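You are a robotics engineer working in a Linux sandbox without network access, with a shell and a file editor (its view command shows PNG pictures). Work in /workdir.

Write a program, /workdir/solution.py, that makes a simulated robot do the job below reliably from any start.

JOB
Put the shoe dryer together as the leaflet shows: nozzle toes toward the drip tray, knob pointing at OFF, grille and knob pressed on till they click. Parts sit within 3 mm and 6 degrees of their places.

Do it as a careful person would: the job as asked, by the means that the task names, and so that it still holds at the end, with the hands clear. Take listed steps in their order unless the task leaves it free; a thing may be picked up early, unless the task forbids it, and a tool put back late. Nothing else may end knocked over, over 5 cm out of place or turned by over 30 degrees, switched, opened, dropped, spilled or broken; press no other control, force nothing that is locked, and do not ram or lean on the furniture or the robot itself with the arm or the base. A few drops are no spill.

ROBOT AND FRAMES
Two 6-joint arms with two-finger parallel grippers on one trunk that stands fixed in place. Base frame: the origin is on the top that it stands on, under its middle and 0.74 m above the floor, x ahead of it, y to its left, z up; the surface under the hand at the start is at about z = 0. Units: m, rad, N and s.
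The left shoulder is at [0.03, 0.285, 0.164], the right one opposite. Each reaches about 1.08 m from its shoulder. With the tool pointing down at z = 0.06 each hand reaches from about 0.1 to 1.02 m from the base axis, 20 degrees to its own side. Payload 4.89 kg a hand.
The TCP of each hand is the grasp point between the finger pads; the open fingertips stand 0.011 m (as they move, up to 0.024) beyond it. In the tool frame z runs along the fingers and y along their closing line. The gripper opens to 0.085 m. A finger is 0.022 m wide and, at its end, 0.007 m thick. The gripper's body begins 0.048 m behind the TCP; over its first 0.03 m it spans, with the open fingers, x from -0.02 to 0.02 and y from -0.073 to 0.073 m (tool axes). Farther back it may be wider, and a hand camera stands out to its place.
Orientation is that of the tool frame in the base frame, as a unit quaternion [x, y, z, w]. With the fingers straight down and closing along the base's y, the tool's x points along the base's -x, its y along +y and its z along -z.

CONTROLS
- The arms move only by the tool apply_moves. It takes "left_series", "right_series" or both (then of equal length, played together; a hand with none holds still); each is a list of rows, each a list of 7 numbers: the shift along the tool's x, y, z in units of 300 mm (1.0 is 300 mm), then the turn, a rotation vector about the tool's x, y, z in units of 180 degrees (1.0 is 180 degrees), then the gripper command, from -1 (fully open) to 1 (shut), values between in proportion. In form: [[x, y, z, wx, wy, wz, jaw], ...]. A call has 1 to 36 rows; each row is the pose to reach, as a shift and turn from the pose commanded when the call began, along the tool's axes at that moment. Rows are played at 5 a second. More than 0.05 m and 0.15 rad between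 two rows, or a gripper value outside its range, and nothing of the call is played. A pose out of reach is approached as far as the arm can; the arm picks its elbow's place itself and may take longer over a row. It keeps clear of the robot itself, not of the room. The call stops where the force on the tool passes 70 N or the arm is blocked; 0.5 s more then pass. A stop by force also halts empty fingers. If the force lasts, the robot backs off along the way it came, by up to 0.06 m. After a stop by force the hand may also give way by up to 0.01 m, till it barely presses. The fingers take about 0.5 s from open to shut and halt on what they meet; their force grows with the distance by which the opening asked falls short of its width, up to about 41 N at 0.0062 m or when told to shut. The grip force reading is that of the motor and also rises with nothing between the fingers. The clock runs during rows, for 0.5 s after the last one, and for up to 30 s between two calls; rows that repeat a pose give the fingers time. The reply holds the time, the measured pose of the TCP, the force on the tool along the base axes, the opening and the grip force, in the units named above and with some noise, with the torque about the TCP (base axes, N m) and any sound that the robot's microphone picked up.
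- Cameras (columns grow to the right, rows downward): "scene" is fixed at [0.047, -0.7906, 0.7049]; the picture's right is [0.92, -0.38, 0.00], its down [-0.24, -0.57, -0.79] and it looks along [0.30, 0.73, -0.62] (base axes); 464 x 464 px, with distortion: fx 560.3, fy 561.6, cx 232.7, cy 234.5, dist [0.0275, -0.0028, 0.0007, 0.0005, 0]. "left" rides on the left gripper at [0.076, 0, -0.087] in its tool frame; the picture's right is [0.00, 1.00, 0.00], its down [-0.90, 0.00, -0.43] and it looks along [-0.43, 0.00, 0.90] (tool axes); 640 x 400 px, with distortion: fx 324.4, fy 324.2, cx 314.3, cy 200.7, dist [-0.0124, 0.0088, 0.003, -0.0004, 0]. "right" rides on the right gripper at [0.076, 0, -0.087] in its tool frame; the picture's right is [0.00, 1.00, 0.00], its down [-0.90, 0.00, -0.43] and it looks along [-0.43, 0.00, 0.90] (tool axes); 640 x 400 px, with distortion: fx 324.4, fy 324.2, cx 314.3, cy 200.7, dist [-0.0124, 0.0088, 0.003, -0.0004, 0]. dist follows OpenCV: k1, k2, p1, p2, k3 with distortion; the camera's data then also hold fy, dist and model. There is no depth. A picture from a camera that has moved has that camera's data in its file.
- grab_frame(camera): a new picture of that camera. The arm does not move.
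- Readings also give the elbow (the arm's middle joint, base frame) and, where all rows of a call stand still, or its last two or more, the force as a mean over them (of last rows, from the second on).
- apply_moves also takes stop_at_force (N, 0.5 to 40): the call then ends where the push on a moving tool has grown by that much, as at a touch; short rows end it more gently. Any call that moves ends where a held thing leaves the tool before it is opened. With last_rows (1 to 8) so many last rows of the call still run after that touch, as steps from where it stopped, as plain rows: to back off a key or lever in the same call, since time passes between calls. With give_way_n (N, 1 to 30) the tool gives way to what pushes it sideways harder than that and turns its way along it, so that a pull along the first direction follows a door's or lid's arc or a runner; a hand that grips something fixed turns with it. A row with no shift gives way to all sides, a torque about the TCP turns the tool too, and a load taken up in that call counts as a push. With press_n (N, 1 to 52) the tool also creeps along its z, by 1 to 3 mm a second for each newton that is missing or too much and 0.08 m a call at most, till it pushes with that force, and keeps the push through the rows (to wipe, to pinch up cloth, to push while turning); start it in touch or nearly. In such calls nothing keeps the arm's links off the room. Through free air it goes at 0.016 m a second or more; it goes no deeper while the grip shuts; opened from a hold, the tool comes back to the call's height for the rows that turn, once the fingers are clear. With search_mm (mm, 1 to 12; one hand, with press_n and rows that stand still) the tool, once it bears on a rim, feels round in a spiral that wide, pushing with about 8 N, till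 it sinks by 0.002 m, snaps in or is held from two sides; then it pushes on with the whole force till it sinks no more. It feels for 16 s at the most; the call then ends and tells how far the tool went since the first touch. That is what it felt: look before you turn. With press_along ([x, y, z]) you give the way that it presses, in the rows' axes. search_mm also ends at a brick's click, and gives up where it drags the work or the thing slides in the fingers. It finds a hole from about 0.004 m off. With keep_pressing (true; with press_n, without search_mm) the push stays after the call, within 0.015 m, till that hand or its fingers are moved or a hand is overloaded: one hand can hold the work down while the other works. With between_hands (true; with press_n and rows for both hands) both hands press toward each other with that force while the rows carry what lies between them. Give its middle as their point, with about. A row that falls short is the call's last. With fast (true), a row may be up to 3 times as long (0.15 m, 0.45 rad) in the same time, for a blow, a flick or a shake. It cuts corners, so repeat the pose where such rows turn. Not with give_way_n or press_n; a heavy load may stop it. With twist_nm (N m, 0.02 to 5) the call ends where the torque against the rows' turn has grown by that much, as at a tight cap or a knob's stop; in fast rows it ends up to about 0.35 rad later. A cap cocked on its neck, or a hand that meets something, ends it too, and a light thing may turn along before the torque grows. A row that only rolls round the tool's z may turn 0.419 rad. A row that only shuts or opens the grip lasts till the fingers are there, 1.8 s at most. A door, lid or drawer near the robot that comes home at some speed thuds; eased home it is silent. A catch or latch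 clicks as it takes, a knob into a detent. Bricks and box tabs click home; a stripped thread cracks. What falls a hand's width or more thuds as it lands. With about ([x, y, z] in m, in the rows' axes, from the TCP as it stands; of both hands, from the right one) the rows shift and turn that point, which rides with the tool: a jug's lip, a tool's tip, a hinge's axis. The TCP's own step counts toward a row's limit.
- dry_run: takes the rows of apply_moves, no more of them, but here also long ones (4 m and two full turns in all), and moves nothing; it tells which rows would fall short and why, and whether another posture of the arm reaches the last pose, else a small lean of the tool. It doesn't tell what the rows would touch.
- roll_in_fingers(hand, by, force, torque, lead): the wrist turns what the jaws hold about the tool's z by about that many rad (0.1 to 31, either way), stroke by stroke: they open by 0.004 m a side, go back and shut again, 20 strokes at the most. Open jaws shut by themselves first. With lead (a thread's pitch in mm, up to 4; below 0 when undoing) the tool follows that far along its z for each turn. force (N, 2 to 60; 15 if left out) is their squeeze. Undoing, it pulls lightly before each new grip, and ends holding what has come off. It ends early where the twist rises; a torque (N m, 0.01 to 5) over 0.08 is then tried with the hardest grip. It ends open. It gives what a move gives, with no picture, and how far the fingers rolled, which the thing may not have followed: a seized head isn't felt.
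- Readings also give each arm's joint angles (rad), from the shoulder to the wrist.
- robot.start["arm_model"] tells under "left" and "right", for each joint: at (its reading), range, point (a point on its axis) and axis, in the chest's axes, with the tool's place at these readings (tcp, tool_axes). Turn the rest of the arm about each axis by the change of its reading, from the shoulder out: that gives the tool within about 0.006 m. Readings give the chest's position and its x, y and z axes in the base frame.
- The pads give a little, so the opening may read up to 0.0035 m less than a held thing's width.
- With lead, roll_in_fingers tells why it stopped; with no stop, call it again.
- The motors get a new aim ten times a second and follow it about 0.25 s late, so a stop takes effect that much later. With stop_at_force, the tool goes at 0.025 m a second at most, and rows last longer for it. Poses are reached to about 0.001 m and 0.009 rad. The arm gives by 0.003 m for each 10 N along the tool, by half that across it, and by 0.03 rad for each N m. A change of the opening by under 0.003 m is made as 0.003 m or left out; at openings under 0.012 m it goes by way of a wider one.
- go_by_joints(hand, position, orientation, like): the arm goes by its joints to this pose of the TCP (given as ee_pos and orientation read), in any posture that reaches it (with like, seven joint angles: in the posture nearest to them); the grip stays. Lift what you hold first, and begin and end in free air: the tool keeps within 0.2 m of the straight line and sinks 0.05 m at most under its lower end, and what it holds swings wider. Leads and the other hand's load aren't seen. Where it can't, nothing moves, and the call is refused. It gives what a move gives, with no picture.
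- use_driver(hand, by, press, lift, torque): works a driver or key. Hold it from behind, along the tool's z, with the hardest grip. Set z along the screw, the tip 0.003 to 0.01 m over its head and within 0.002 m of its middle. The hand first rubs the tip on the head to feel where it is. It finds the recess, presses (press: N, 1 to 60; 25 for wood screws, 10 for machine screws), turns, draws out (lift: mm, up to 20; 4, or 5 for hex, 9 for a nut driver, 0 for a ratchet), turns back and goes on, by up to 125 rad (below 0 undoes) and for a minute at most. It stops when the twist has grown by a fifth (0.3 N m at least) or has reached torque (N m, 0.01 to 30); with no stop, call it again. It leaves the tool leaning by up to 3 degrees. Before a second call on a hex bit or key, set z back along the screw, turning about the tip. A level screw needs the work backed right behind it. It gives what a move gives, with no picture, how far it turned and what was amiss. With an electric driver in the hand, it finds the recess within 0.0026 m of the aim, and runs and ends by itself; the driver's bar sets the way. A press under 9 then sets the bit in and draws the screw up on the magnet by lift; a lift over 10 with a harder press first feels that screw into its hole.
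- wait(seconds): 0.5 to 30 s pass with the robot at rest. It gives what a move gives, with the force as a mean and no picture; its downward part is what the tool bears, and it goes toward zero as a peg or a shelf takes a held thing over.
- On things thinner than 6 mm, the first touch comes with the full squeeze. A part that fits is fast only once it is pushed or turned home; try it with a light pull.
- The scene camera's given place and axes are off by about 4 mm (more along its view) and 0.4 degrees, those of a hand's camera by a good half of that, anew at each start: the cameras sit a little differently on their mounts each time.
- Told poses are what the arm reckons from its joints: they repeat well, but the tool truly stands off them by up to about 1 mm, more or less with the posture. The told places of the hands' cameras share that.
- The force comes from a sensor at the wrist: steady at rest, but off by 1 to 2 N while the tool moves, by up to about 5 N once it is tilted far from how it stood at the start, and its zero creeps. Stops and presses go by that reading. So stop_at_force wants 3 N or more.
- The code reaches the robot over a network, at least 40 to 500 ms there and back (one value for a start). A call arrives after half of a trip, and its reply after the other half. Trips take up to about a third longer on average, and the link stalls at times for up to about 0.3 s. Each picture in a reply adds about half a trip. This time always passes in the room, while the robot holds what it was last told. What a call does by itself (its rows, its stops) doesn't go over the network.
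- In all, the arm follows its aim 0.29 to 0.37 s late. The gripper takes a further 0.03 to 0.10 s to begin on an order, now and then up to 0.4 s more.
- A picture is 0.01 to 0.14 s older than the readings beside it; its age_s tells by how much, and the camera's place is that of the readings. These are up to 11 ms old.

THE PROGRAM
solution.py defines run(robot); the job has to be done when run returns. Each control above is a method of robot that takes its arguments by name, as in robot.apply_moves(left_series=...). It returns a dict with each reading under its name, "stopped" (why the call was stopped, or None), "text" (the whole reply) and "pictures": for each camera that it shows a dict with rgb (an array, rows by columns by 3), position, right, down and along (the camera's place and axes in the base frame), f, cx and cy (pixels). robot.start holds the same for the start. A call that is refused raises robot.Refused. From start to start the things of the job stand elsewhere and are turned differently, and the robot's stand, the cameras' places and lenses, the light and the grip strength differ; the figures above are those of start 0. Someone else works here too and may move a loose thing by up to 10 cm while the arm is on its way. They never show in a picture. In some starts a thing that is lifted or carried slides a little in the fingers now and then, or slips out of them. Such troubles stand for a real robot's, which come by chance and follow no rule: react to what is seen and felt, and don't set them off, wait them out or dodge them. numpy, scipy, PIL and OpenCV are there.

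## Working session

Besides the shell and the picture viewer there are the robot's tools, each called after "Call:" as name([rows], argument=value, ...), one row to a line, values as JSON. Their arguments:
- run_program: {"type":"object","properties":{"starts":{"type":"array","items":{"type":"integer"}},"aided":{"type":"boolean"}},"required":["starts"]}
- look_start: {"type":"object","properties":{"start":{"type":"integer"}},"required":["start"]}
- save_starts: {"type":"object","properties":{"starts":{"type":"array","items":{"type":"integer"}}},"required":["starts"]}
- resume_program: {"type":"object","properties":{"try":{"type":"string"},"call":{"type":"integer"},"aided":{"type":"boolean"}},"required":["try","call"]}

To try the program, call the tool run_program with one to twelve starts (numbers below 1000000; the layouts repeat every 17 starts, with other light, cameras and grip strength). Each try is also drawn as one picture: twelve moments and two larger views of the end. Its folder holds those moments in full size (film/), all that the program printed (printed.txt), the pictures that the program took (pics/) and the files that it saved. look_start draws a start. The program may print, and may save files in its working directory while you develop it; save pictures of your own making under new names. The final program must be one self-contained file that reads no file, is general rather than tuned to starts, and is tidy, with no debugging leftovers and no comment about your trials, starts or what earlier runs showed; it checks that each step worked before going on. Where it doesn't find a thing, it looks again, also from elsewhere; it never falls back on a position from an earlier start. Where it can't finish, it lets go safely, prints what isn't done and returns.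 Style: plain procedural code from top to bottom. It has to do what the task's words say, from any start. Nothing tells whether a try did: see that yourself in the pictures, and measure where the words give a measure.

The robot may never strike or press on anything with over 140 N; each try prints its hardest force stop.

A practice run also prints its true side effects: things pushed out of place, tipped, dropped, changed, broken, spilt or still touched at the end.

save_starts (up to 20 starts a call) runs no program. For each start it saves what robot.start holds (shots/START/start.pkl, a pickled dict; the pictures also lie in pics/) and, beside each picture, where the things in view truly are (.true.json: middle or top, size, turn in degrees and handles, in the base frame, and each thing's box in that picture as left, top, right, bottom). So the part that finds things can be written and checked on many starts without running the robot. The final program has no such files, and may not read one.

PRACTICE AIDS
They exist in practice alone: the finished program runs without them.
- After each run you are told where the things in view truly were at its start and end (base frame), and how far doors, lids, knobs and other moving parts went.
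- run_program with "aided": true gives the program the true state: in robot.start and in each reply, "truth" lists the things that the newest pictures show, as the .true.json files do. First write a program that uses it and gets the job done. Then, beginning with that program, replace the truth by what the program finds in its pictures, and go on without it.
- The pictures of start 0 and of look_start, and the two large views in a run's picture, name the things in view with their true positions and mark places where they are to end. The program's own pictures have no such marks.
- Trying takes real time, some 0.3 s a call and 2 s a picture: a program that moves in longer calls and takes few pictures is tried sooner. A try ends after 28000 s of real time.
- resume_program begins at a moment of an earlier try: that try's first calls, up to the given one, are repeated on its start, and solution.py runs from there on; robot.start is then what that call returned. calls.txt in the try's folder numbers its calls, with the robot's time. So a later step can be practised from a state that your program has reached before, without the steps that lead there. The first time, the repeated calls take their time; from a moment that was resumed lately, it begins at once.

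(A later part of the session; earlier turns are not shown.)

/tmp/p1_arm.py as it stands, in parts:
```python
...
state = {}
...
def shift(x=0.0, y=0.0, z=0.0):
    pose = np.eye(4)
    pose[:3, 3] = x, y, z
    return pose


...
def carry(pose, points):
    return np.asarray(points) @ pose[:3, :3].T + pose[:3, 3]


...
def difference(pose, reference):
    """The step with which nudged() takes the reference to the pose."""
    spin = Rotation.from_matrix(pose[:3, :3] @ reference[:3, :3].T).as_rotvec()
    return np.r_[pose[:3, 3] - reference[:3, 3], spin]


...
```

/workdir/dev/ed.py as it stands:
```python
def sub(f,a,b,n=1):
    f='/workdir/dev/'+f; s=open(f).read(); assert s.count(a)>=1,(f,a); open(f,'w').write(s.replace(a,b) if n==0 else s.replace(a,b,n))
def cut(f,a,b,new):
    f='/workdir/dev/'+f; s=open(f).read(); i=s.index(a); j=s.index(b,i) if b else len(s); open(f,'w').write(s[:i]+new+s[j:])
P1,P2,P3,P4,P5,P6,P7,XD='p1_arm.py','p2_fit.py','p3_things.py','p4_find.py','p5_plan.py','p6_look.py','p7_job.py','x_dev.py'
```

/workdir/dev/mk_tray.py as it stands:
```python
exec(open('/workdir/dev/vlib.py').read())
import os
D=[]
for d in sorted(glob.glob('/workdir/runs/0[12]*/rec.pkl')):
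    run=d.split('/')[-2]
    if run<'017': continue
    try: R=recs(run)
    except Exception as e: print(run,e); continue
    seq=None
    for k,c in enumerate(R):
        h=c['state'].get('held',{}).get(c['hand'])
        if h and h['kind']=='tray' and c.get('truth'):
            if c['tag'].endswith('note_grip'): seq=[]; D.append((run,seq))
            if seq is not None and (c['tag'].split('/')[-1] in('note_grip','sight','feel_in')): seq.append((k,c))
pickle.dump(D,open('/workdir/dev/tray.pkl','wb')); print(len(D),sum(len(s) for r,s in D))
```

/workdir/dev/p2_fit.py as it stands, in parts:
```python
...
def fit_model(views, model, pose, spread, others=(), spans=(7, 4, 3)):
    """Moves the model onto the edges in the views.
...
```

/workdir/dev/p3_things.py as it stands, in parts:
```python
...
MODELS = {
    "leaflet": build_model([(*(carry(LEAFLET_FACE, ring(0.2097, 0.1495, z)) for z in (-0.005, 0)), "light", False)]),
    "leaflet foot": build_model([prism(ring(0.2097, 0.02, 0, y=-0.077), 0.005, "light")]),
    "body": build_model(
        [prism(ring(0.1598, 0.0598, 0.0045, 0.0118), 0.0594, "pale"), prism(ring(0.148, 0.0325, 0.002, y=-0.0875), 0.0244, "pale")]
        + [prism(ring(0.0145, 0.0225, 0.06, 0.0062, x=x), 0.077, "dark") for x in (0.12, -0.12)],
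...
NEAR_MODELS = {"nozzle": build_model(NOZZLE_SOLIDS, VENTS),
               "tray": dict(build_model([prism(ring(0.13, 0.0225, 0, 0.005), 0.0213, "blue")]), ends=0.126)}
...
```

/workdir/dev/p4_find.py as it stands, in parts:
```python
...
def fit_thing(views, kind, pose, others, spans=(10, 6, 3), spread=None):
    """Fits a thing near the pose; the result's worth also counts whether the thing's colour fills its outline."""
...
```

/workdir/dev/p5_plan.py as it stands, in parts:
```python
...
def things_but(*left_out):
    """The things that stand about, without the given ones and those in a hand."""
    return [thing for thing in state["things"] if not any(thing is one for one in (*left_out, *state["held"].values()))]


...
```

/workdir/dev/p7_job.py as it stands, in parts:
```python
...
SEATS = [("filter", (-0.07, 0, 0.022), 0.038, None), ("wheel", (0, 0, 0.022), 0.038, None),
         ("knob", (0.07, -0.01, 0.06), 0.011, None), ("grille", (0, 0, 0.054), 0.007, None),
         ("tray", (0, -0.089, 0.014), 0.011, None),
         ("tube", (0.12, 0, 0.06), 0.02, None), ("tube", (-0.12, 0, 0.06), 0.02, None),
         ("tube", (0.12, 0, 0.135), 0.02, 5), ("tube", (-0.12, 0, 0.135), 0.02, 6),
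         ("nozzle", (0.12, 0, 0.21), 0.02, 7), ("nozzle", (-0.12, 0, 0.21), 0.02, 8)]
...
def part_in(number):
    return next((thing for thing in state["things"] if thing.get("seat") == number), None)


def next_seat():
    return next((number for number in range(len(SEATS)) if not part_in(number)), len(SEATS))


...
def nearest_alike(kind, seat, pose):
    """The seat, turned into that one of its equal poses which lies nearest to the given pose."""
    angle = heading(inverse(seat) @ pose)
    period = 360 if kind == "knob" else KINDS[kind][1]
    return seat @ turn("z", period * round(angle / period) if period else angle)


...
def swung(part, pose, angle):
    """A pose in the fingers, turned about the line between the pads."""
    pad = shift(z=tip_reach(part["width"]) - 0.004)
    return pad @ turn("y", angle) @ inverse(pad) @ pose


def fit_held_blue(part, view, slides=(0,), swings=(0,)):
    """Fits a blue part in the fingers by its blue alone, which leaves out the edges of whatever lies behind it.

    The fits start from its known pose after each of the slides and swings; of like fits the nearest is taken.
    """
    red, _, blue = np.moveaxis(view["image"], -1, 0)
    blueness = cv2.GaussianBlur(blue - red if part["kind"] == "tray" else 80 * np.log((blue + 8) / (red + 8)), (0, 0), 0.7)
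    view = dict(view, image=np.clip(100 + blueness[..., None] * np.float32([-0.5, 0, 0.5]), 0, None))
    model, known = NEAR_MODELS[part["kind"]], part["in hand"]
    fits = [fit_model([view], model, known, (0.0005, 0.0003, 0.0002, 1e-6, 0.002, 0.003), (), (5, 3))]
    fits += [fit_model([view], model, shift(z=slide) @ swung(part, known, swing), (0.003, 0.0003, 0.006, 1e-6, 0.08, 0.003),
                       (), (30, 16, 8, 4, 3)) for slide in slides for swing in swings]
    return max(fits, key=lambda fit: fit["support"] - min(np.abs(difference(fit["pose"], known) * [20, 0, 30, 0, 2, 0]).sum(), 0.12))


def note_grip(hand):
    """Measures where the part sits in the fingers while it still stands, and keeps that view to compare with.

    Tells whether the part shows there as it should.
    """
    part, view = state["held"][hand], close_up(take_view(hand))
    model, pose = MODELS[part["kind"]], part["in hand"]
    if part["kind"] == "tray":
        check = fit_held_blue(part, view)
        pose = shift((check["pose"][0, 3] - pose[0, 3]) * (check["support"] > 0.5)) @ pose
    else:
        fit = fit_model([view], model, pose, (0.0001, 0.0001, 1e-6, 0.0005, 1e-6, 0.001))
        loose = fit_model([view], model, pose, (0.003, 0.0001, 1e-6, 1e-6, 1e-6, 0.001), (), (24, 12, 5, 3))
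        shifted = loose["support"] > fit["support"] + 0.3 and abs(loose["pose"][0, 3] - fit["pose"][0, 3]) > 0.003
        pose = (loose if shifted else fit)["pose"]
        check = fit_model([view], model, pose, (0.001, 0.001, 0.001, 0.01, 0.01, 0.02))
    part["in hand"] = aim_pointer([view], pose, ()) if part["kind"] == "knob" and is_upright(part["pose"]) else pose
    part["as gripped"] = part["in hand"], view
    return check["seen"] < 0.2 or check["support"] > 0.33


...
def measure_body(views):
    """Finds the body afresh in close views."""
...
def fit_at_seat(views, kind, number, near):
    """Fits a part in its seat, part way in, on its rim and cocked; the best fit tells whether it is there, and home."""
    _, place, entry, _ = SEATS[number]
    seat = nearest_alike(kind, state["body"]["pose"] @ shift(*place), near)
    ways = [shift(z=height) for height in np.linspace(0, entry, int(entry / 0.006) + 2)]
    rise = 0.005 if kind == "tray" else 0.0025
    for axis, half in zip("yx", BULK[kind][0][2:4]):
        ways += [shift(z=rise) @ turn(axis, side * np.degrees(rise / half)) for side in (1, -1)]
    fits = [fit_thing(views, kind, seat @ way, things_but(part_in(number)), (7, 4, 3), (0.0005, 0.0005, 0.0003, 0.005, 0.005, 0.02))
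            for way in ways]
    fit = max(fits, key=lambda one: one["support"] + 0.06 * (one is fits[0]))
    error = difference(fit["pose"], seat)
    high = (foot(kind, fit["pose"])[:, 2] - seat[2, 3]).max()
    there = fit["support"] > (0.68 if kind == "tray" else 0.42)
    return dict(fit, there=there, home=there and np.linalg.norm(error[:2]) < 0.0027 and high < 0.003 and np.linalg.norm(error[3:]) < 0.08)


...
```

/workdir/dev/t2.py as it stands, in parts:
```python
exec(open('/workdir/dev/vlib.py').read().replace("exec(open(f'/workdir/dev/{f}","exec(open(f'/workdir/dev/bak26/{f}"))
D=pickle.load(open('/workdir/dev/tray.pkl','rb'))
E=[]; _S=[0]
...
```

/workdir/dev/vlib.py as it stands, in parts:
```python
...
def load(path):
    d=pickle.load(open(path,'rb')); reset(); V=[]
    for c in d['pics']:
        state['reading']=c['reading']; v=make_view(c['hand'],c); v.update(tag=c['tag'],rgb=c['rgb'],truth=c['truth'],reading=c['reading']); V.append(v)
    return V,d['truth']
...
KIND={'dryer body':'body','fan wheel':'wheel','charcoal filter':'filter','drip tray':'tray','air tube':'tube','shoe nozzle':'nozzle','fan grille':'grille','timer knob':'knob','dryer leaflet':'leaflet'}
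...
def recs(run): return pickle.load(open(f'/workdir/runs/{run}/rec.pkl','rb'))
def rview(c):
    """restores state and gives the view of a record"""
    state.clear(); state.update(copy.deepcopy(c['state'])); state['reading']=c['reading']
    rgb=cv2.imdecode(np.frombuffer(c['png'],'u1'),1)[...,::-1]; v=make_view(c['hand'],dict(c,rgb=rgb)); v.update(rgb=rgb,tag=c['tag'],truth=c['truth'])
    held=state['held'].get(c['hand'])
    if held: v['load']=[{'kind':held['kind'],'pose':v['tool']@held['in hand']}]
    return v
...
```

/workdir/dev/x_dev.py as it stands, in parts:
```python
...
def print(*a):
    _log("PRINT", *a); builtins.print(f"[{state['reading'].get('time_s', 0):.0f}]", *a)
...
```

```bash
cd /workdir; export OMP_NUM_THREADS=1 OPENBLAS_NUM_THREADS=1; cat > dev/e.py <<'EOF'
exec(open('/workdir/dev/ed.py').read())
cut(P7,'def fit_held_blue(','def note_grip(','''def fit_held_blue(part, view, slides=(0,), swings=(0,)):
    """Fits a blue part in the fingers by its blue alone, which leaves out the edges of whatever lies behind it.

    The fits start from its known pose after each of the slides and swings; the first one is preferred.
    """
    is_tray, (red, _, blue) = part["kind"] == "tray", np.moveaxis(view["image"], -1, 0)
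    blueness = cv2.GaussianBlur(blue - red if is_tray else 80 * np.log((blue + 8) / (red + 8)), (0, 0), 0.7)
    view = dict(view, image=np.clip(100 + blueness[..., None] * np.float32([-0.5, 0, 0.5]), 0, None))
    model, known = NEAR_MODELS[part["kind"]], part["in hand"]
    fits = [] if is_tray else [fit_model([view], model, known, (0.0005, 0.0003, 0.0002, 1e-6, 0.002, 0.003), (), (5, 3))]
    fits += [fit_model([view], model, shift(z=slide) @ swung(part, known, swing), (0.003, 0.0003, 0.006, 1e-6, 0.08, 0.003),
                       (), (30, 16, 8, 4, 3)) for slide in slides for swing in swings]
    return max(fits, key=lambda fit: fit["support"] + (0.04 if is_tray else 0.12) * (fit is fits[0]))


''')
EOF
python dev/e.py; (python dev/t_nozzle.py 1 > /tmp/n.txt & python dev/t_tray.py 1 > /tmp/t.txt; wait); cat /tmp/n.txt; tail -2 /tmp/t.txt; sed "s/=='tray'/=='tube'/; s/tray.pkl/tube.pkl/" dev/mk_tray.py > dev/t2.py; python dev/t2.py; sed "s/=='tray'/=='filter'/; s/tray.pkl/filter.pkl/" dev/mk_tray.py > dev/t2.py; python dev/t2.py; (python dev/t_nozzle.py 1 tube > /tmp/n.txt & python dev/t_nozzle.py 1 filter > /tmp/t.txt; wait); cat /tmp/n.txt /tmp/t.txt | cut -c1-200
```

```text
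018_start34 3 74: s0.49 y-0.3 lo-0.0 hi-0.4 t0.4/1 slide0.0  | 75: s0.52 y-0.5 lo-0.2 hi0.2 t0.3/0 slide0.0  |
018_start34 3 79: s0.72 y-1.0 lo1.3 hi0.9 t1.1/2 slide-3.3  | 80: s0.75 y-0.3 lo0.8 hi0.5 t1.2/2 slide-3.3  |
018_start35 3 69: s0.48 y-0.5 lo0.8 hi1.0 t0.2/0 slide0.1  | 70: s0.50 y-0.3 lo0.3 hi-0.2 t0.3/0 slide0.1  |
018_start36 3 74: s0.58 y-0.6 lo0.0 hi-0.4 t1.8/2 slide-1.9  |
018_start36 3 78: s0.89 y0.6 lo0.6 hi0.3 t2.0/3 slide-6.1  | 79: s0.83 y0.7 lo0.6 hi0.3 t2.0/3 slide-6.1  |
018_start37 3 87: s0.78 y-1.1 lo0.4 hi0.8 t3.2/4 slide-8.9  | 88: s0.76 y-1.3 lo0.3 hi0.1 t2.7/3 slide-8.9  |
018_start37 5 99: s0.74 y-1.4 lo0.2 hi0.2 t2.2/2 slide-5.6  |
018_start38 3 108: s0.50 y-0.4 lo-0.2 hi0.2 t0.5/1 slide0.1  | 109: s0.54 y0.0 lo0.1 hi0.3 t0.1/0 slide0.1  |
018_start44 3 90: s0.54 y-0.7 lo-0.8 hi-0.5 t0.2/0 slide-0.0  |
018_start45 3 79: s0.84 y0.3 lo-0.5 hi1.7 t3.0/2 slide-4.6  |
018_start48 3 69: s0.54 y0.0 lo0.6 hi0.3 t0.4/1 slide-0.2  | 70: s0.54 y0.0 lo0.6 hi0.9 t0.2/0 slide-0.2  |
019_start49 3 85: s0.82 y0.3 lo0.1 hi0.9 t4.4/3 slide-12.0  | 86: s0.79 y0.8 lo-0.5 hi2.0 t1.8/1 slide-12.0  |
021_start55 3 93: s0.80 y0.4 lo0.3 hi1.6 t2.3/2 slide-6.5  |
021_start68 3 97: s0.85 y0.3 lo0.1 hi1.5 t2.5/2 slide-3.4  |
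024_start55 3 92: s0.90 y0.6 lo1.1 hi0.4 t1.7/2 slide-4.6  |
024_start68 3 79: s0.80 y0.2 lo0.9 hi1.7 t3.5/3 slide0.1  |
024_start68 2 84: s0.88 y0.3 lo0.9 hi0.8 t3.5/4 slide-9.3  |
024_start75 3 91: s0.89 y0.3 lo0.2 hi1.2 t2.2/2 slide-4.6  |
026_start78 2 75: s0.82 y-0.4 lo-0.3 hi1.8 t5.3/4 slide0.8  |
026_start80 3 98: s0.90 y1.7 lo-0.3 hi-0.1 t2.3/3 slide-5.9  | 99: s0.90 y1.2 lo-0.1 hi0.4 t1.8/2 slide-10.6  |
026_start82 3 81: s0.88 y0.9 lo-0.3 hi0.9 t1.4/2 slide-3.2  |
026_start84 3 93: s0.77 y0.7 lo-0.1 hi0.7 t2.6/2 slide-3.1  |
026_start85 3 79: s0.77 y0.1 lo-0.2 hi2.0 t6.2/5 slide-8.0 TROUBLE has swung i | 80: s0.79 y0.2 lo0.5 hi2.4 t4.4/3 slide-8.0 TROUBLE has swung i |
grip 101 mean [-0.06  0.17  0.05 -0.07  0.07  0.09] sd [0.44 0.63 0.01 0.04 0.05 0.11] max [1.2 2.  0.1 0.2 0.2 0.9]
held 202 mean [ 0.03  0.28 -0.27 -0.02  0.42  0.2 ] sd [0.4  0.56 0.46 0.46 0.53 0.39] max [1.2 1.7 1.6 1.7 2.4 1.4]
grip 72 mean [0.67 0.5  0.17 0.6  0.57] p90 [1.58 1.15 0.28 2.1  1.86] max [4.8 1.6 1.5 3.1 5.4]
held 224 mean [0.4  0.39 0.56 0.67 0.84] p90 [0.8  0.78 1.09 1.54 1.64] max [2.5 2.1 4.2 4.3 8.7]
262 655
88 215
018_start37 2 68: s0.45 y0.2 lo-0.0 hi0.2 t0.3/1 slide19.3  |
018_start43 3 70: s0.51 y1.1 lo-0.4 hi0.7 t0.3/0 slide0.0  | 71: s0.52 y0.9 lo-0.3 hi0.8 t0.1/0 slide0.0  |
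019_start39 3 56: s0.50 y-0.1 lo-0.3 hi1.0 t0.4/1 slide3.5  | 57: s0.51 y-0.2 lo0.4 hi0.5 t0.3/1 slide3.5  |
026_start50 3 81: s0.52 y-0.4 lo0.3 hi1.2 t0.0/0 slide0.0  | 82: s0.55 y-0.1 lo0.3 hi1.2 t0.1/0 slide0.0  |
026_start84 3 87: s0.65 y0.0 lo1.0 hi2.2 t0.3/0 slide4.7  |
grip 197 mean [ 0.01  0.15 -0.5  -0.05  0.94  0.05] sd [0.48 0.52 0.   0.03 0.1  0.2 ] max [1.2 1.6 0.5 0.1 1.  0.9]
held 393 mean [-0.04  0.06 -0.08 -0.06  0.8   0.11] sd [0.45 0.52 0.4  0.38 0.41 0.34] max [1.5 1.9 1.3 1.3 2.2 1. ]
021_start55 3 37: s0.69 y-0.2 lo-0.1 hi0.5 t0.1/180 slide0.0  | 38: s0.85 y-0.5 lo0.5 hi0.5 t0.4/179 slide0.0  | 39: s0.88 y-0.0 lo-0.3 hi0.5 t0.3/180 slide0.0  |
021_start68 8 23: s0.82 y6.0 lo-0.0 hi-15.6 t0.1/90 slide0.0  | 24: s0.53 y5.8 lo6.8 hi-8.2 t3.0/87 slide-2.3  | 25: s0.59 y5.8 lo7.1 hi-9.4 t0.2/90 slide-2.3  | 26: s0.52 y5.4 lo7.3 hi-9.1 t0.3/90 sl
021_start68 3 47: s0.52 y-0.3 lo-0.0 hi0.4 t0.0/180 slide0.0  | 48: s0.88 y-0.5 lo-0.5 hi0.5 t0.5/180 slide0.0  | 49: s0.94 y0.3 lo0.3 hi0.1 t0.5/179 slide0.0  |
026_start85 3 23: s0.80 y0.8 lo-3.8 hi1.3 t3.9/0 slide0.0  | 24: s0.76 y0.3 lo0.1 hi-1.2 t2.8/4 slide-0.8  | 25: s0.82 y0.2 lo-0.2 hi-1.4 t0.3/2 slide-0.8  |
grip 61 mean [-0.    0.1  -0.4  -0.1   0.19 -7.29] sd [ 0.46  0.94  1.03  0.48  2.04 33.78] max [  1.4   6.    8.2   3.8  15.6 180. ]
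held 127 mean [-1.00e-02  2.70e-01 -3.90e-01  3.70e-01 -2.30e-01 -1.05e+01] sd [ 0.37  1.46  0.5   1.63  2.15 36.57] max [  1.    6.3   2.1   7.3   9.4 179.7]
```

```bash
cd /workdir; export OMP_NUM_THREADS=1 OPENBLAS_NUM_THREADS=1; grep -n "def fit_thing" -A22 dev/p4_find.py; cat > dev/mk_seat.py <<'EOF'
exec(open('/workdir/dev/vlib.py').read())
D=[]
for d in sorted(glob.glob('/workdir/runs/02[14-9]*/rec.pkl')+glob.glob('/workdir/runs/019*/rec.pkl')):
    run=d.split('/')[-2]; R=recs(run); grp=[]
    for k,c in enumerate(R):
        if c['tag'].startswith('inspect'):
            grp.append((k,c))
            if len(grp)==3 or k==len(R)-1 or not R[k+1]['tag'].startswith('inspect'): D.append((run,'inspect',grp)); grp=[]
        elif c['tag'].split('/')[-1]=='fill_seat': D.append((run,'after',[(k,c)]))
pickle.dump(D,open('/workdir/dev/seat.pkl','wb')); print(len(D),sum(d[1]=='inspect' for d in D))
EOF
python dev/mk_seat.py; cat > dev/t_seat.py <<'EOF'
exec(open('/workdir/dev/vlib.py').read())
D=pickle.load(open('/workdir/dev/seat.pkl','rb')); O={}
for run,what,grp in D[int(sys.argv[1])::2]:
    V=[rview(c) for k,c in grp]; state['lost']=[]
    try: measure_body(V)
    except Trouble: continue
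    nums=[n for n in range(11) if part_in(n)]
    if what=='after': nums=nums[-1:] if next_seat()==len(nums) else []
    buried=[s[3] for n,s in enumerate(SEATS) if part_in(n)]
    for n in nums:
        p=part_in(n); kind=p['kind']
        if kind not in sys.argv[2:] or n in buried: continue
        f=fit_at_seat(V,kind,n,p['pose']); seat=nearest_alike(kind,state['body']['pose']@shift(*SEATS[n][1]),p['pose'])
        mid=carry(seat,MODELS[kind]['middle']); T=[t for v in V for t in v['truth'] or [] if KIND.get(t['name'])==kind and np.linalg.norm(t['centre']-mid)<.03]
        if not T: continue
        t=T[0]; ok=min(t['tilt'],180-t['tilt'])<4 and abs(t['centre'][2]-mid[2])<.003
        d=difference(f['pose'],seat)
        O.setdefault((kind,what),[]).append([f['support'],np.linalg.norm(d[:2])*1000,d[2]*1000,np.degrees(np.linalg.norm(d[3:5]))]) if ok else None
        if not ok or not f['home']: print(run,what,grp[0][0],kind,'true',ok,t['tilt'],round((t['centre'][2]-mid[2])*1000,1),'home',f['home'],'sup %.2f seen %.2f'%(f['support'],f['seen']),np.round(d[:3]*1000,1),np.round(np.degrees(d[3:]),1))
for k,v in O.items(): print(k,len(v),np.percentile(v,[0,10,50,90,100],0).T.round(2).tolist())
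EOF
(python dev/t_seat.py 0 nozzle tube > /tmp/n.txt & python dev/t_seat.py 1 nozzle tube > /tmp/t.txt; wait); cat /tmp/n.txt /tmp/t.txt
```

```text
114:def fit_thing(views, kind, pose, others, spans=(10, 6, 3), spread=None):
115-    """Fits a thing near the pose; the result's worth also counts whether the thing's colour fills its outline."""
116-    spread = spread or (STANDING if stands_on_table(pose) else LYING)
117-    model = (TUMBLED_MODELS if spread in (LYING, FREE) else MODELS)[kind]
118-    views = [view for view in views if in_sight(view, carry(pose, model["corners"][::3])).any()]
119-    fit = fit_model(views, model, pose, spread, others, spans)
120-    if kind == "knob" and pose[2, 2] > -0.6:
121-        fit = fit_model(views, model, aim_pointer(views, fit["pose"], others), (*spread[:5], 1e-6), others, (3, 3))
122-    core = np.concatenate([0.8 * corners[::2] + 0.2 * corners.mean(0) for corners in model["rings"]])
123-    colours, count = colours_at(views, carry(fit["pose"], core), others)
124-    filled = colours[:, COLOURS.index(KINDS[kind][0])] @ count / max(count.sum(), 1)
125-    fit["worth"] = fit["support"] * ramp(filled, 0.08, 0.25) * ramp(fit["seen"], 0.15, 0.55)
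126-    fit["worth"] *= ramp(carry(fit["pose"], model["corners"])[:, 2].min(), -0.02, -0.006)
127-    fit["evidence"] = (2 * fit["worth"] - 1) * sum(len(found["good"]) for found in fit["each"] if found)
128-    return fit
129-
130-
131-def overlaps(thing, things, depth=0.001):
132-    """Whether the thing's core lies in another thing or in the robot; the body's bay and the tray are hollow."""
133-    core = np.concatenate([0.6 * corners[::2] + 0.4 * corners.mean(0) for corners in MODELS[thing["kind"]]["rings"]])
134-    core = np.r_[carry(thing["pose"], core), [middle(thing)]]
135-    gaps = [block_distance((*fixture[:3], 0.0), core).min() + 0.004 for fixture in FIXTURES]
136-    for other in things:
483 60
026_start80 inspect 101 nozzle true False 7 7.0 home False sup 0.75 seen 1.00 [0.3 0.4 2.9] [ 0.2 -5.   2.3]
('tube', 'after') 74 [[0.61, 0.71, 0.75, 0.86, 0.91], [0.01, 0.1, 0.29, 0.58, 1.03], [-0.4, -0.23, -0.02, 0.18, 0.34], [0.06, 0.1, 0.2, 0.31, 0.43]]
('tube', 'inspect') 2 [[0.78, 0.79, 0.79, 0.79, 0.8], [0.24, 0.25, 0.28, 0.31, 0.32], [-0.15, -0.11, 0.06, 0.22, 0.26], [0.05, 0.06, 0.07, 0.09, 0.1]]
('nozzle', 'inspect') 37 [[0.81, 0.85, 0.88, 0.93, 0.94], [0.11, 0.23, 0.43, 0.71, 1.08], [-0.9, -0.43, -0.07, 0.24, 0.4], [0.03, 0.09, 0.22, 0.41, 0.5]]
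('nozzle', 'after') 35 [[0.88, 0.92, 0.95, 0.97, 0.99], [0.07, 0.18, 0.48, 0.87, 1.11], [-0.58, -0.49, -0.33, -0.19, 0.01], [0.06, 0.07, 0.14, 0.22, 0.34]]
026_start80 after 100 nozzle true False 7 7.0 home False sup 0.83 seen 1.00 [-0.6  0.5  2.6] [ 0.2 -5.5  0.5]
026_start80 inspect 104 nozzle true False 7 7.0 home False sup 0.76 seen 1.00 [0.5 0.3 2.9] [ 0.  -4.8  2.3]
('tube', 'after') 74 [[0.59, 0.71, 0.76, 0.87, 0.94], [0.07, 0.14, 0.29, 0.56, 0.99], [-0.4, -0.21, -0.01, 0.18, 0.34], [0.0, 0.07, 0.17, 0.29, 0.35]]
('nozzle', 'after') 36 [[0.89, 0.92, 0.95, 0.97, 0.98], [0.08, 0.21, 0.42, 0.69, 0.94], [-0.66, -0.48, -0.3, -0.08, 0.08], [0.02, 0.04, 0.18, 0.33, 0.42]]
('nozzle', 'inspect') 35 [[0.82, 0.84, 0.88, 0.94, 0.96], [0.02, 0.23, 0.52, 0.95, 1.49], [-0.38, -0.27, -0.03, 0.24, 0.4], [0.06, 0.08, 0.27, 0.4, 0.54]]
('tube', 'inspect') 2 [[0.75, 0.75, 0.75, 0.75, 0.75], [0.53, 0.55, 0.62, 0.69, 0.71], [-0.59, -0.53, -0.31, -0.09, -0.04], [0.17, 0.18, 0.2, 0.22, 0.22]]
```

```bash
cd /workdir; export OMP_NUM_THREADS=1 OPENBLAS_NUM_THREADS=1; (python dev/t_seat.py 0 tray knob grille filter > /tmp/n0.txt & python dev/t_seat.py 1 tray knob grille filter > /tmp/t0.txt; wait); cat > dev/e.py <<'EOF'
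exec(open('/workdir/dev/ed.py').read())
sub(P7,'''    fits = [fit_thing(views, kind, seat @ way, things_but(part_in(number)), (7, 4, 3), (0.0005, 0.0005, 0.0003, 0.005, 0.005, 0.02))
            for way in ways]
''','''    others = things_but(part_in(number))
    fits = [fit_thing(views, kind, seat @ way, others, (7, 4, 3), (0.0005, 0.0005, 0.0003, 0.005, 0.005, 0.02)) for way in ways]
    if kind in ("tube", "nozzle"):
        fits += [fit_thing(views, kind, seat @ way, others, (10, 6, 3), (0.001, 0.001, 0.002, 0.04, 0.04, 0.03)) for way in ways[-4:]]
''')
EOF
python dev/e.py; (python dev/t_seat.py 0 nozzle tube > /tmp/n.txt & python dev/t_seat.py 1 nozzle tube > /tmp/t.txt; wait); cat /tmp/n.txt /tmp/t.txt /tmp/n0.txt /tmp/t0.txt
```

```text
026_start80 inspect 101 nozzle true False 7 7.0 home False sup 0.94 seen 1.00 [0.5 0.4 8.6] [-0.3 -7.1  0.6]
('tube', 'after') 74 [[0.61, 0.72, 0.77, 0.86, 0.91], [0.01, 0.12, 0.31, 0.6, 1.13], [-1.23, -0.23, -0.02, 0.19, 0.38], [0.06, 0.11, 0.21, 0.38, 0.73]]
('tube', 'inspect') 2 [[0.78, 0.79, 0.79, 0.79, 0.8], [0.24, 0.25, 0.28, 0.31, 0.32], [-0.15, -0.11, 0.06, 0.22, 0.26], [0.05, 0.06, 0.07, 0.09, 0.1]]
('nozzle', 'inspect') 37 [[0.81, 0.85, 0.88, 0.93, 0.94], [0.11, 0.23, 0.43, 0.71, 1.08], [-0.9, -0.43, -0.07, 0.24, 0.4], [0.03, 0.09, 0.22, 0.41, 0.5]]
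('nozzle', 'after') 35 [[0.88, 0.92, 0.95, 0.97, 0.99], [0.07, 0.18, 0.48, 0.87, 1.11], [-0.58, -0.49, -0.33, -0.19, 0.01], [0.06, 0.07, 0.14, 0.22, 0.34]]
026_start80 after 100 nozzle true False 7 7.0 home False sup 0.96 seen 1.00 [0.1 0.6 6.8] [ 0.4 -8.5 -0. ]
026_start80 inspect 104 nozzle true False 7 7.0 home False sup 0.93 seen 1.00 [0.6 0.4 8.3] [-0.5 -6.9  0.8]
('tube', 'after') 74 [[0.59, 0.71, 0.76, 0.87, 0.94], [0.07, 0.14, 0.29, 0.58, 1.11], [-1.61, -0.21, -0.01, 0.18, 0.34], [0.0, 0.07, 0.17, 0.3, 0.75]]
('nozzle', 'after') 36 [[0.9, 0.92, 0.95, 0.97, 0.98], [0.08, 0.21, 0.42, 0.76, 0.96], [-2.72, -0.51, -0.31, -0.08, 0.08], [0.02, 0.04, 0.18, 0.34, 1.61]]
('nozzle', 'inspect') 35 [[0.82, 0.84, 0.88, 0.94, 0.96], [0.02, 0.23, 0.52, 0.95, 1.49], [-0.38, -0.27, -0.03, 0.24, 0.4], [0.06, 0.08, 0.27, 0.4, 0.54]]
('tube', 'inspect') 2 [[0.75, 0.75, 0.75, 0.75, 0.75], [0.53, 0.55, 0.62, 0.69, 0.71], [-0.59, -0.53, -0.31, -0.09, -0.04], [0.17, 0.18, 0.2, 0.22, 0.22]]
021_start50 inspect 34 knob true True 0 0.9 home False sup 0.90 seen 1.00 [ 0.1 -0.  -0.4] [ -0.    0.  -13.9]
026_start85 after 48 tray true True 0 0.6 home False sup 0.94 seen 0.73 [-1.   0.4  5.5] [ 0.1 -0.1  0.5]
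('filter', 'after') 19 [[0.9, 0.92, 0.97, 0.99, 1.0], [0.15, 0.22, 0.38, 0.57, 0.69], [-0.06, -0.02, 0.05, 0.09, 0.11], [0.04, 0.07, 0.12, 0.16, 0.2]]
('knob', 'after') 18 [[0.8, 0.94, 0.97, 0.99, 1.0], [0.05, 0.1, 0.3, 0.4, 0.46], [-0.03, 0.02, 0.11, 0.15, 0.16], [0.18, 0.2, 0.23, 0.27, 0.29]]
('tray', 'after') 18 [[0.94, 0.96, 0.99, 1.0, 1.0], [0.23, 0.32, 0.53, 1.08, 1.16], [-0.06, -0.03, 0.07, 0.28, 5.46], [0.05, 0.06, 0.11, 0.16, 0.18]]
('filter', 'inspect') 25 [[0.75, 0.81, 0.9, 0.92, 0.95], [0.06, 0.17, 0.33, 0.49, 0.56], [-0.35, -0.23, -0.11, 0.04, 0.15], [0.03, 0.05, 0.12, 0.18, 0.21]]
('knob', 'inspect') 25 [[0.86, 0.91, 0.95, 0.96, 0.96], [0.06, 0.08, 0.3, 0.56, 0.73], [-0.97, -0.45, -0.22, 0.01, 0.21], [0.0, 0.01, 0.03, 0.08, 0.24]]
('grille', 'inspect') 24 [[0.86, 0.93, 0.95, 0.96, 0.96], [0.05, 0.11, 0.21, 0.5, 0.72], [-0.43, -0.39, -0.11, 0.12, 0.2], [0.18, 0.21, 0.3, 0.61, 0.75]]
('tray', 'inspect') 22 [[0.88, 0.92, 0.95, 0.97, 0.98], [0.2, 0.27, 0.57, 0.78, 1.0], [-0.48, -0.41, -0.2, -0.01, 0.08], [0.02, 0.06, 0.12, 0.19, 0.24]]
('grille', 'after') 19 [[0.96, 0.96, 0.98, 0.99, 0.99], [0.03, 0.04, 0.08, 0.15, 0.19], [-0.22, -0.17, 0.09, 0.27, 0.36], [0.06, 0.08, 0.11, 0.28, 0.37]]
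021_start50 after 33 knob true True 0 0.9 home False sup 0.96 seen 1.00 [-0.4  0.   0.1] [ -0.    0.1 -13.8]
021_start66 after 104 tray true True 0 0.6 home False sup 0.97 seen 0.73 [ 2.2 -0.7  5.2] [ -0.6 -12.8   0.2]
021_start67 after 48 tray true True 0 0.6 home False sup 0.98 seen 0.73 [2.  0.  5.2] [ -0.1 -12.9   0.1]
021_start69 after 55 tray true True 0 0.6 home False sup 0.98 seen 0.74 [ 2.4 -0.1  5.2] [ -0.  -12.9   0. ]
026_start86 after 50 tray true True 0 0.6 home False sup 0.98 seen 0.74 [2.  0.4 5.3] [ -0.1 -12.9   0.1]
('grille', 'after') 18 [[0.97, 0.97, 0.98, 0.99, 0.99], [0.03, 0.04, 0.1, 0.19, 0.25], [-0.24, -0.16, 0.01, 0.21, 0.26], [0.02, 0.03, 0.15, 0.24, 0.32]]
('filter', 'after') 21 [[0.88, 0.88, 0.97, 1.0, 1.0], [0.07, 0.14, 0.34, 0.57, 0.62], [-0.06, -0.02, 0.04, 0.11, 0.13], [0.03, 0.04, 0.09, 0.19, 0.23]]
('knob', 'after') 20 [[0.83, 0.92, 0.97, 1.0, 1.0], [0.04, 0.11, 0.25, 0.41, 0.42], [-0.05, -0.0, 0.08, 0.15, 0.16], [0.1, 0.13, 0.21, 0.26, 0.32]]
('tray', 'after') 18 [[0.95, 0.97, 0.99, 1.0, 1.0], [0.17, 0.2, 0.59, 2.14, 2.41], [-0.02, 0.04, 0.15, 5.25, 5.28], [0.03, 0.04, 0.12, 12.89, 12.91]]
('filter', 'inspect') 22 [[0.72, 0.84, 0.91, 0.95, 0.98], [0.09, 0.15, 0.28, 0.51, 0.93], [-0.23, -0.18, -0.07, 0.0, 0.17], [0.02, 0.04, 0.11, 0.18, 0.29]]
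('knob', 'inspect') 21 [[0.87, 0.92, 0.95, 0.96, 0.97], [0.12, 0.14, 0.24, 0.32, 1.21], [-0.72, -0.37, -0.16, 0.05, 0.22], [0.01, 0.01, 0.03, 0.06, 0.09]]
('grille', 'inspect') 21 [[0.92, 0.93, 0.95, 0.96, 0.96], [0.03, 0.05, 0.15, 0.28, 1.21], [-0.65, -0.4, -0.04, 0.16, 0.36], [0.18, 0.21, 0.29, 0.39, 0.6]]
('tray', 'inspect') 19 [[0.91, 0.92, 0.95, 0.97, 0.99], [0.06, 0.2, 0.61, 0.89, 0.91], [-0.5, -0.34, -0.18, 0.01, 0.05], [0.02, 0.04, 0.12, 0.2, 0.21]]
```

```bash
cd /workdir; sed -n 1,146p dev/p1_arm.py; sed -n 246,372p dev/p1_arm.py
```

```text
"""Assembles the shoe dryer as its leaflet shows.

The hand cameras find the table's walls, the leaflet, the dryer body and the loose parts by
fitting shape models to the pictures. Each part is then gripped by whichever arm gets at it,
measured in the fingers, lined up with its place, pushed home by feel and checked by sight.
Lengths are in metres. A pose is a 4 x 4 matrix, in the base frame unless it is said otherwise.
"""
import cv2
import numpy as np
from scipy.ndimage import gaussian_filter, maximum_filter
from scipy.spatial.transform import Rotation

HANDS = ("left", "right")
OTHER = {"left": "right", "right": "left"}
MIRROR = {"left": np.array([1.0, 1.0, 1.0]), "right": np.array([1.0, -1.0, 1.0])}
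UP = np.array([0.0, 0.0, 1.0])
FULL_OPEN = 0.085

state = {}
chance = np.random.default_rng(0)


class Trouble(Exception):
    """A step did not go as it should."""


# ---------------------------------------------------------------- poses

def shift(x=0.0, y=0.0, z=0.0):
    pose = np.eye(4)
    pose[:3, 3] = x, y, z
    return pose


def turn(axis, degrees):
    pose = np.eye(4)
    pose[:3, :3] = Rotation.from_euler(axis, degrees, degrees=True).as_matrix()
    return pose


def inverse(pose):
    return np.linalg.inv(pose)


def carry(pose, points):
    return np.asarray(points) @ pose[:3, :3].T + pose[:3, 3]


def nudged(pose, step):
    """The pose shifted by step[:3] and turned about its own origin by the rotation vector step[3:]."""
    new = pose.copy()
    new[:3, :3] = Rotation.from_rotvec(step[3:]).as_matrix() @ pose[:3, :3]
    new[:3, 3] += step[:3]
    return new


def difference(pose, reference):
    """The step with which nudged() takes the reference to the pose."""
    spin = Rotation.from_matrix(pose[:3, :3] @ reference[:3, :3].T).as_rotvec()
    return np.r_[pose[:3, 3] - reference[:3, 3], spin]


def heading(pose):
    return np.degrees(np.arctan2(pose[1, 0], pose[0, 0]))


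def unit(vectors):
    return vectors / np.maximum(np.linalg.norm(vectors, axis=-1, keepdims=True), 1e-12)


DOWN = turn("y", 180)


# ---------------------------------------------------------------- the arms

ARM_ROOT = np.array([0.06, 0.42, 0.164])
UPPER_ARM, FOREARM, SIDE_STEP, WRIST, HAND_LENGTH = 0.425, 0.392, 0.134, 0.1, 0.242
JOINT_LOW = np.array([-2.9, -1.6, 0.15, -1.1, 0.35, -3.0])
JOINT_HIGH = np.array([2.9, 1.9, 2.82, 4.7, 2.79, 3.0])
LINK_RADII = np.repeat([0.068, 0.051, 0.068, 0.045, 0.048], [3, 8, 4, 8, 10])
SHOULDER_BALLS, FOREARM_BALLS, WRIST_BALLS = slice(0, 11), slice(15, 21), slice(23, 33)


def arm_shape(hand, joints):
    """Tool poses, and the middles of the balls that wrap the links, for rows of joint angles."""
    q = np.atleast_2d(joints)
    zero = np.zeros(len(q))
    ahead = np.stack([np.cos(q[:, 0]), -np.sin(q[:, 0]), zero], 1)
    aside = np.stack([np.sin(q[:, 0]), np.cos(q[:, 0]), zero], 1)
    pitch = q[:, 1] + q[:, 2] - q[:, 3]

    def way(angle):
        return np.sin(angle)[:, None] * ahead + np.cos(angle)[:, None] * UP

    def along(origin, direction, lengths):
        return origin[:, None] + direction[:, None] * np.array(lengths)[:, None]

    upper, fore, neck = way(q[:, 1]), way(q[:, 1] + q[:, 2]), way(pitch + np.pi / 2)
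    axes = np.stack([ahead, aside, zero[:, None] + UP], 2)
    axes = axes @ Rotation.from_euler("YXZ", np.c_[pitch, q[:, 4] - np.pi / 2, q[:, 5]]).as_matrix() @ DOWN[:3, :3]
    root = zero[:, None] + ARM_ROOT
    elbow = root + UPPER_ARM * upper
    wrist = elbow + FOREARM * fore
    head = wrist - SIDE_STEP * aside + WRIST * neck
    balls = np.concatenate([
        along(root, -aside, [0.08, 0.12, 0.155]),
        along(root - 0.138 * aside, upper, np.linspace(0.06, 0.365, 8)),
        along(elbow, -aside, [0.015, 0.06, 0.11, 0.155]),
        along(elbow - 0.007 * aside, fore, np.linspace(0.06, 0.35, 8)),
        along(wrist, aside, [0.018, -0.03, -0.075]),
        along(wrist - SIDE_STEP * aside, neck, [-0.025, 0.015, 0.055]),
        along(head, axes[:, :, 2], [-0.025, 0.015, 0.055, 0.095])], 1)
    mirror = MIRROR[hand]
    tools = np.tile(np.eye(4), (len(q), 1, 1))
    tools[:, :3, :3] = axes * mirror * mirror[:, None]
    tools[:, :3, 3] = (head + HAND_LENGTH * axes[:, :, 2]) * mirror
    return tools, balls * mirror


def joints_for(hand, tools):
    """Joint angles, elbow up, for tool poses; a row is NaN where its pose is out of reach."""
    tools = np.asarray(tools).reshape(-1, 4, 4)
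    mirror = MIRROR[hand]
    axes = tools[:, :3, :3] * mirror * mirror[:, None]
    head = tools[:, :3, 3] * mirror - HAND_LENGTH * axes[:, :, 2] - ARM_ROOT
    radius = np.hypot(head[:, 0], head[:, 1])
    with np.errstate(invalid="ignore"):
        pan = np.arctan2(head[:, 1], head[:, 0]) + np.arcsin(SIDE_STEP / np.maximum(radius, SIDE_STEP))
        local = Rotation.from_euler("z", -pan[:, None]).as_matrix() @ axes @ DOWN[:3, :3]
        pitch = np.arctan2(local[:, 0, 2], local[:, 2, 2])
        lean = -np.arcsin(np.clip(local[:, 1, 2], -1, 1))
        roll = np.arctan2(local[:, 1, 0], local[:, 1, 1])
        out = np.sqrt(radius ** 2 - SIDE_STEP ** 2) - WRIST * np.cos(pitch)
        high = head[:, 2] + WRIST * np.sin(pitch)
        elbow = np.arccos((out ** 2 + high ** 2 - UPPER_ARM ** 2 - FOREARM ** 2) / (2 * UPPER_ARM * FOREARM))
        lift = np.arctan2(out, high) - np.arctan2(FOREARM * np.sin(elbow), UPPER_ARM + FOREARM * np.cos(elbow))
    q = np.stack([-pan, lift, elbow, lift + elbow - pitch, lean + np.pi / 2, roll], 1)
    q[~(np.all((q > JOINT_LOW) & (q < JOINT_HIGH), 1) & (radius > 0.17))] = np.nan
    return q


def tip_reach(opening):
    """How far the fingertips stand beyond the TCP at this opening."""
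    return np.sqrt(0.05715 ** 2 - (opening / 2 - 0.0049) ** 2) - 0.032


        least = np.minimum(least, ball_distance(points[:, outer], radii[outer], own[:, balls]) - 0.016)
    if other_arm is not None:
        least = np.minimum(least, ball_distance(points[:, coarse], radii[coarse], other_arm) - 0.021)
    room[valid] = least
    return room


def joint_line(start, end):
    steps = np.abs(end - start) @ [0.7, 0.7, 0.5, 0.35, 0.3, 0.14] / 0.02
    return np.linspace(start, end, int(steps) + 2)


def tool_line(start, end, step=0.02):
    """Tool poses along the straight way between two poses, both ends included."""
    gap = difference(end, start)
    count = int(max(np.linalg.norm(gap[:3]), 0.3 * np.linalg.norm(gap[3:])) / step) + 1
    return np.array([nudged(start, gap * k / count) for k in range(count + 1)])


def find_path(hand, start, goal, room_at, berth):
    """Corners of a free way in joint space, or None. It keeps the berth, except close to tight ends."""
    ends = np.array([start, goal])
    end_room = np.minimum(room_at(ends), berth) - 0.002
    if end_room[1] < -0.003:
        return None

    def free(a, b):
        line = joint_line(a, b)
        away = np.abs(line[:, None] - ends) @ [0.7, 0.7, 0.5, 0.35, 0.3, 0.14]
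        needed = np.minimum((end_room + 0.1 * np.maximum(away - 0.03, 0)).min(1), berth)
        heads = arm_shape(hand, line)[1][:, -4, :2] * MIRROR[hand][:2] - ARM_ROOT[:2]
        if np.linalg.norm(heads, axis=1).min() < 0.16:
            return False
        return all((room_at(line[k::3]) >= needed[k::3]).all() for k in range(min(3, len(line))))

    if free(start, goal):
        return [start, goal]
    tools = arm_shape(hand, ends)[0]
    trees = [[(start, None)], [(goal, None)]]
    for attempt in range(150):
        if attempt < 8:
            via = joints_for(hand, shift(z=0.06 * (attempt // 2 + 1)) @ tools[attempt % 2])[0]
        else:
            mix = chance.uniform()
            via = mix * start + (1 - mix) * goal
            jog = chance.normal(size=6) * [0.1, 0.1, 0.08, 0.15, 0.15, 0.3] * chance.choice([0.5, 1.0, 1.8])
            via = joints_for(hand, nudged(arm_shape(hand, via)[0][0], jog + [0, 0, 0.06, 0, 0, 0]))[0]
        if room_at(via)[0] < 0.5 * berth:
            continue
        joined = []
        for tree in trees:
            order = np.argsort([np.abs(node - via) @ [3, 3, 2, 1, 1, 0.5] for node, _ in tree])
            parent = next((k for k in order[:2] if free(tree[k][0], via)), None)
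            if parent is not None:
                tree.append((via, parent))
                joined.append(tree)
        if len(joined) == 2:
            halves = []
            for tree in trees:
                halves.append([tree[-1]])
                while halves[-1][-1][1] is not None:
                    halves[-1].append(tree[halves[-1][-1][1]])
            corners = [node for node, _ in halves[0][::-1] + halves[1][1:]]
            path, at = [start], 0
            while at < len(corners) - 1:
                at = next(k for k in range(len(corners) - 1, at, -1) if k == at + 1 or free(corners[at], corners[k]))
                path.append(corners[at])
            return path
    return None


# ---------------------------------------------------------------- moving

def rows_for(hand, poses, origin):
    """The robot's rows that lead from the origin through the poses."""
    steps = [inverse(origin) @ pose for pose in poses]
    return [np.r_[step[:3, 3] / 0.3, Rotation.from_matrix(step[:3, :3]).as_rotvec() / np.pi, state["jaw"][hand]].tolist()
            for step in steps]


def play(hand, poses, origin=None, **options):
    """Moves the tool through the poses, taken as steps from the origin (the measured pose if none is given)."""
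    origin = tool_now(hand) if origin is None else origin
    for first in range(0, len(poses), 36):
        rows = rows_for(hand, poses[first:first + 36], origin)
        state["reading"] = state["robot"].apply_moves(**{hand + "_series": rows}, **options)
        if state["reading"]["stopped"]:
            break
        origin = poses[first + len(rows) - 1]
    return state["reading"]["stopped"]


def glide(hand, goal, step=0.035, **options):
    """Moves the tool straight to the goal; tells why it stopped short, if it did."""
    poses = list(tool_line(tool_now(hand), goal, step)[1:])
    return play(hand, poses + ([] if options else poses[-1:]), **options)


def follow(hand, path):
    """Moves the arm along a way in joint space."""
    poses = []
    for start, end in zip(path, path[1:]):
        line = np.linspace(start, end, 60)
        tools = arm_shape(hand, line)[0]
        shifts = np.linalg.norm(np.diff(tools[:, :3, 3], axis=0), axis=1) / 0.04
        spins = Rotation.from_matrix(tools[1:, :3, :3] @ np.swapaxes(tools[:-1, :3, :3], 1, 2)).magnitude() / 0.135
        swings = np.abs(np.diff(line, axis=0)).max(1) / 0.16
        rows = np.r_[0, np.cumsum(np.max([shifts, spins, swings], 0) + 1e-9)]
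        marks = np.interp(np.linspace(0, rows[-1], int(rows[-1]) + 2)[1:], rows, np.linspace(0, 1, 60))
        poses += list(arm_shape(hand, start + np.r_[marks, 1.0][:, None] * (end - start))[0])
    stopped = play(hand, poses, arm_shape(hand, path[0])[0][0])
    if stopped:
        raise Trouble(f"the {hand} arm was stopped on its way: {stopped}")
    if np.linalg.norm(tool_now(hand)[:3, 3] - poses[-1][:3, 3]) > 0.01:
        raise Trouble(f"the {hand} arm fell short of its aim")


def set_jaws(hand, opening):
    state["jaw"][hand] = float(np.clip(1 - 2 * opening / FULL_OPEN, -1, 1))
    play(hand, [tool_now(hand)] * 2)


def model_joints(hand):
    """The joint angles at which the arm model gives the measured tool pose."""
    joints = joints_for(hand, tool_now(hand))[0]
    return joints if np.abs(joints - joints_now(hand)).max() < 0.05 else joints_now(hand)
```

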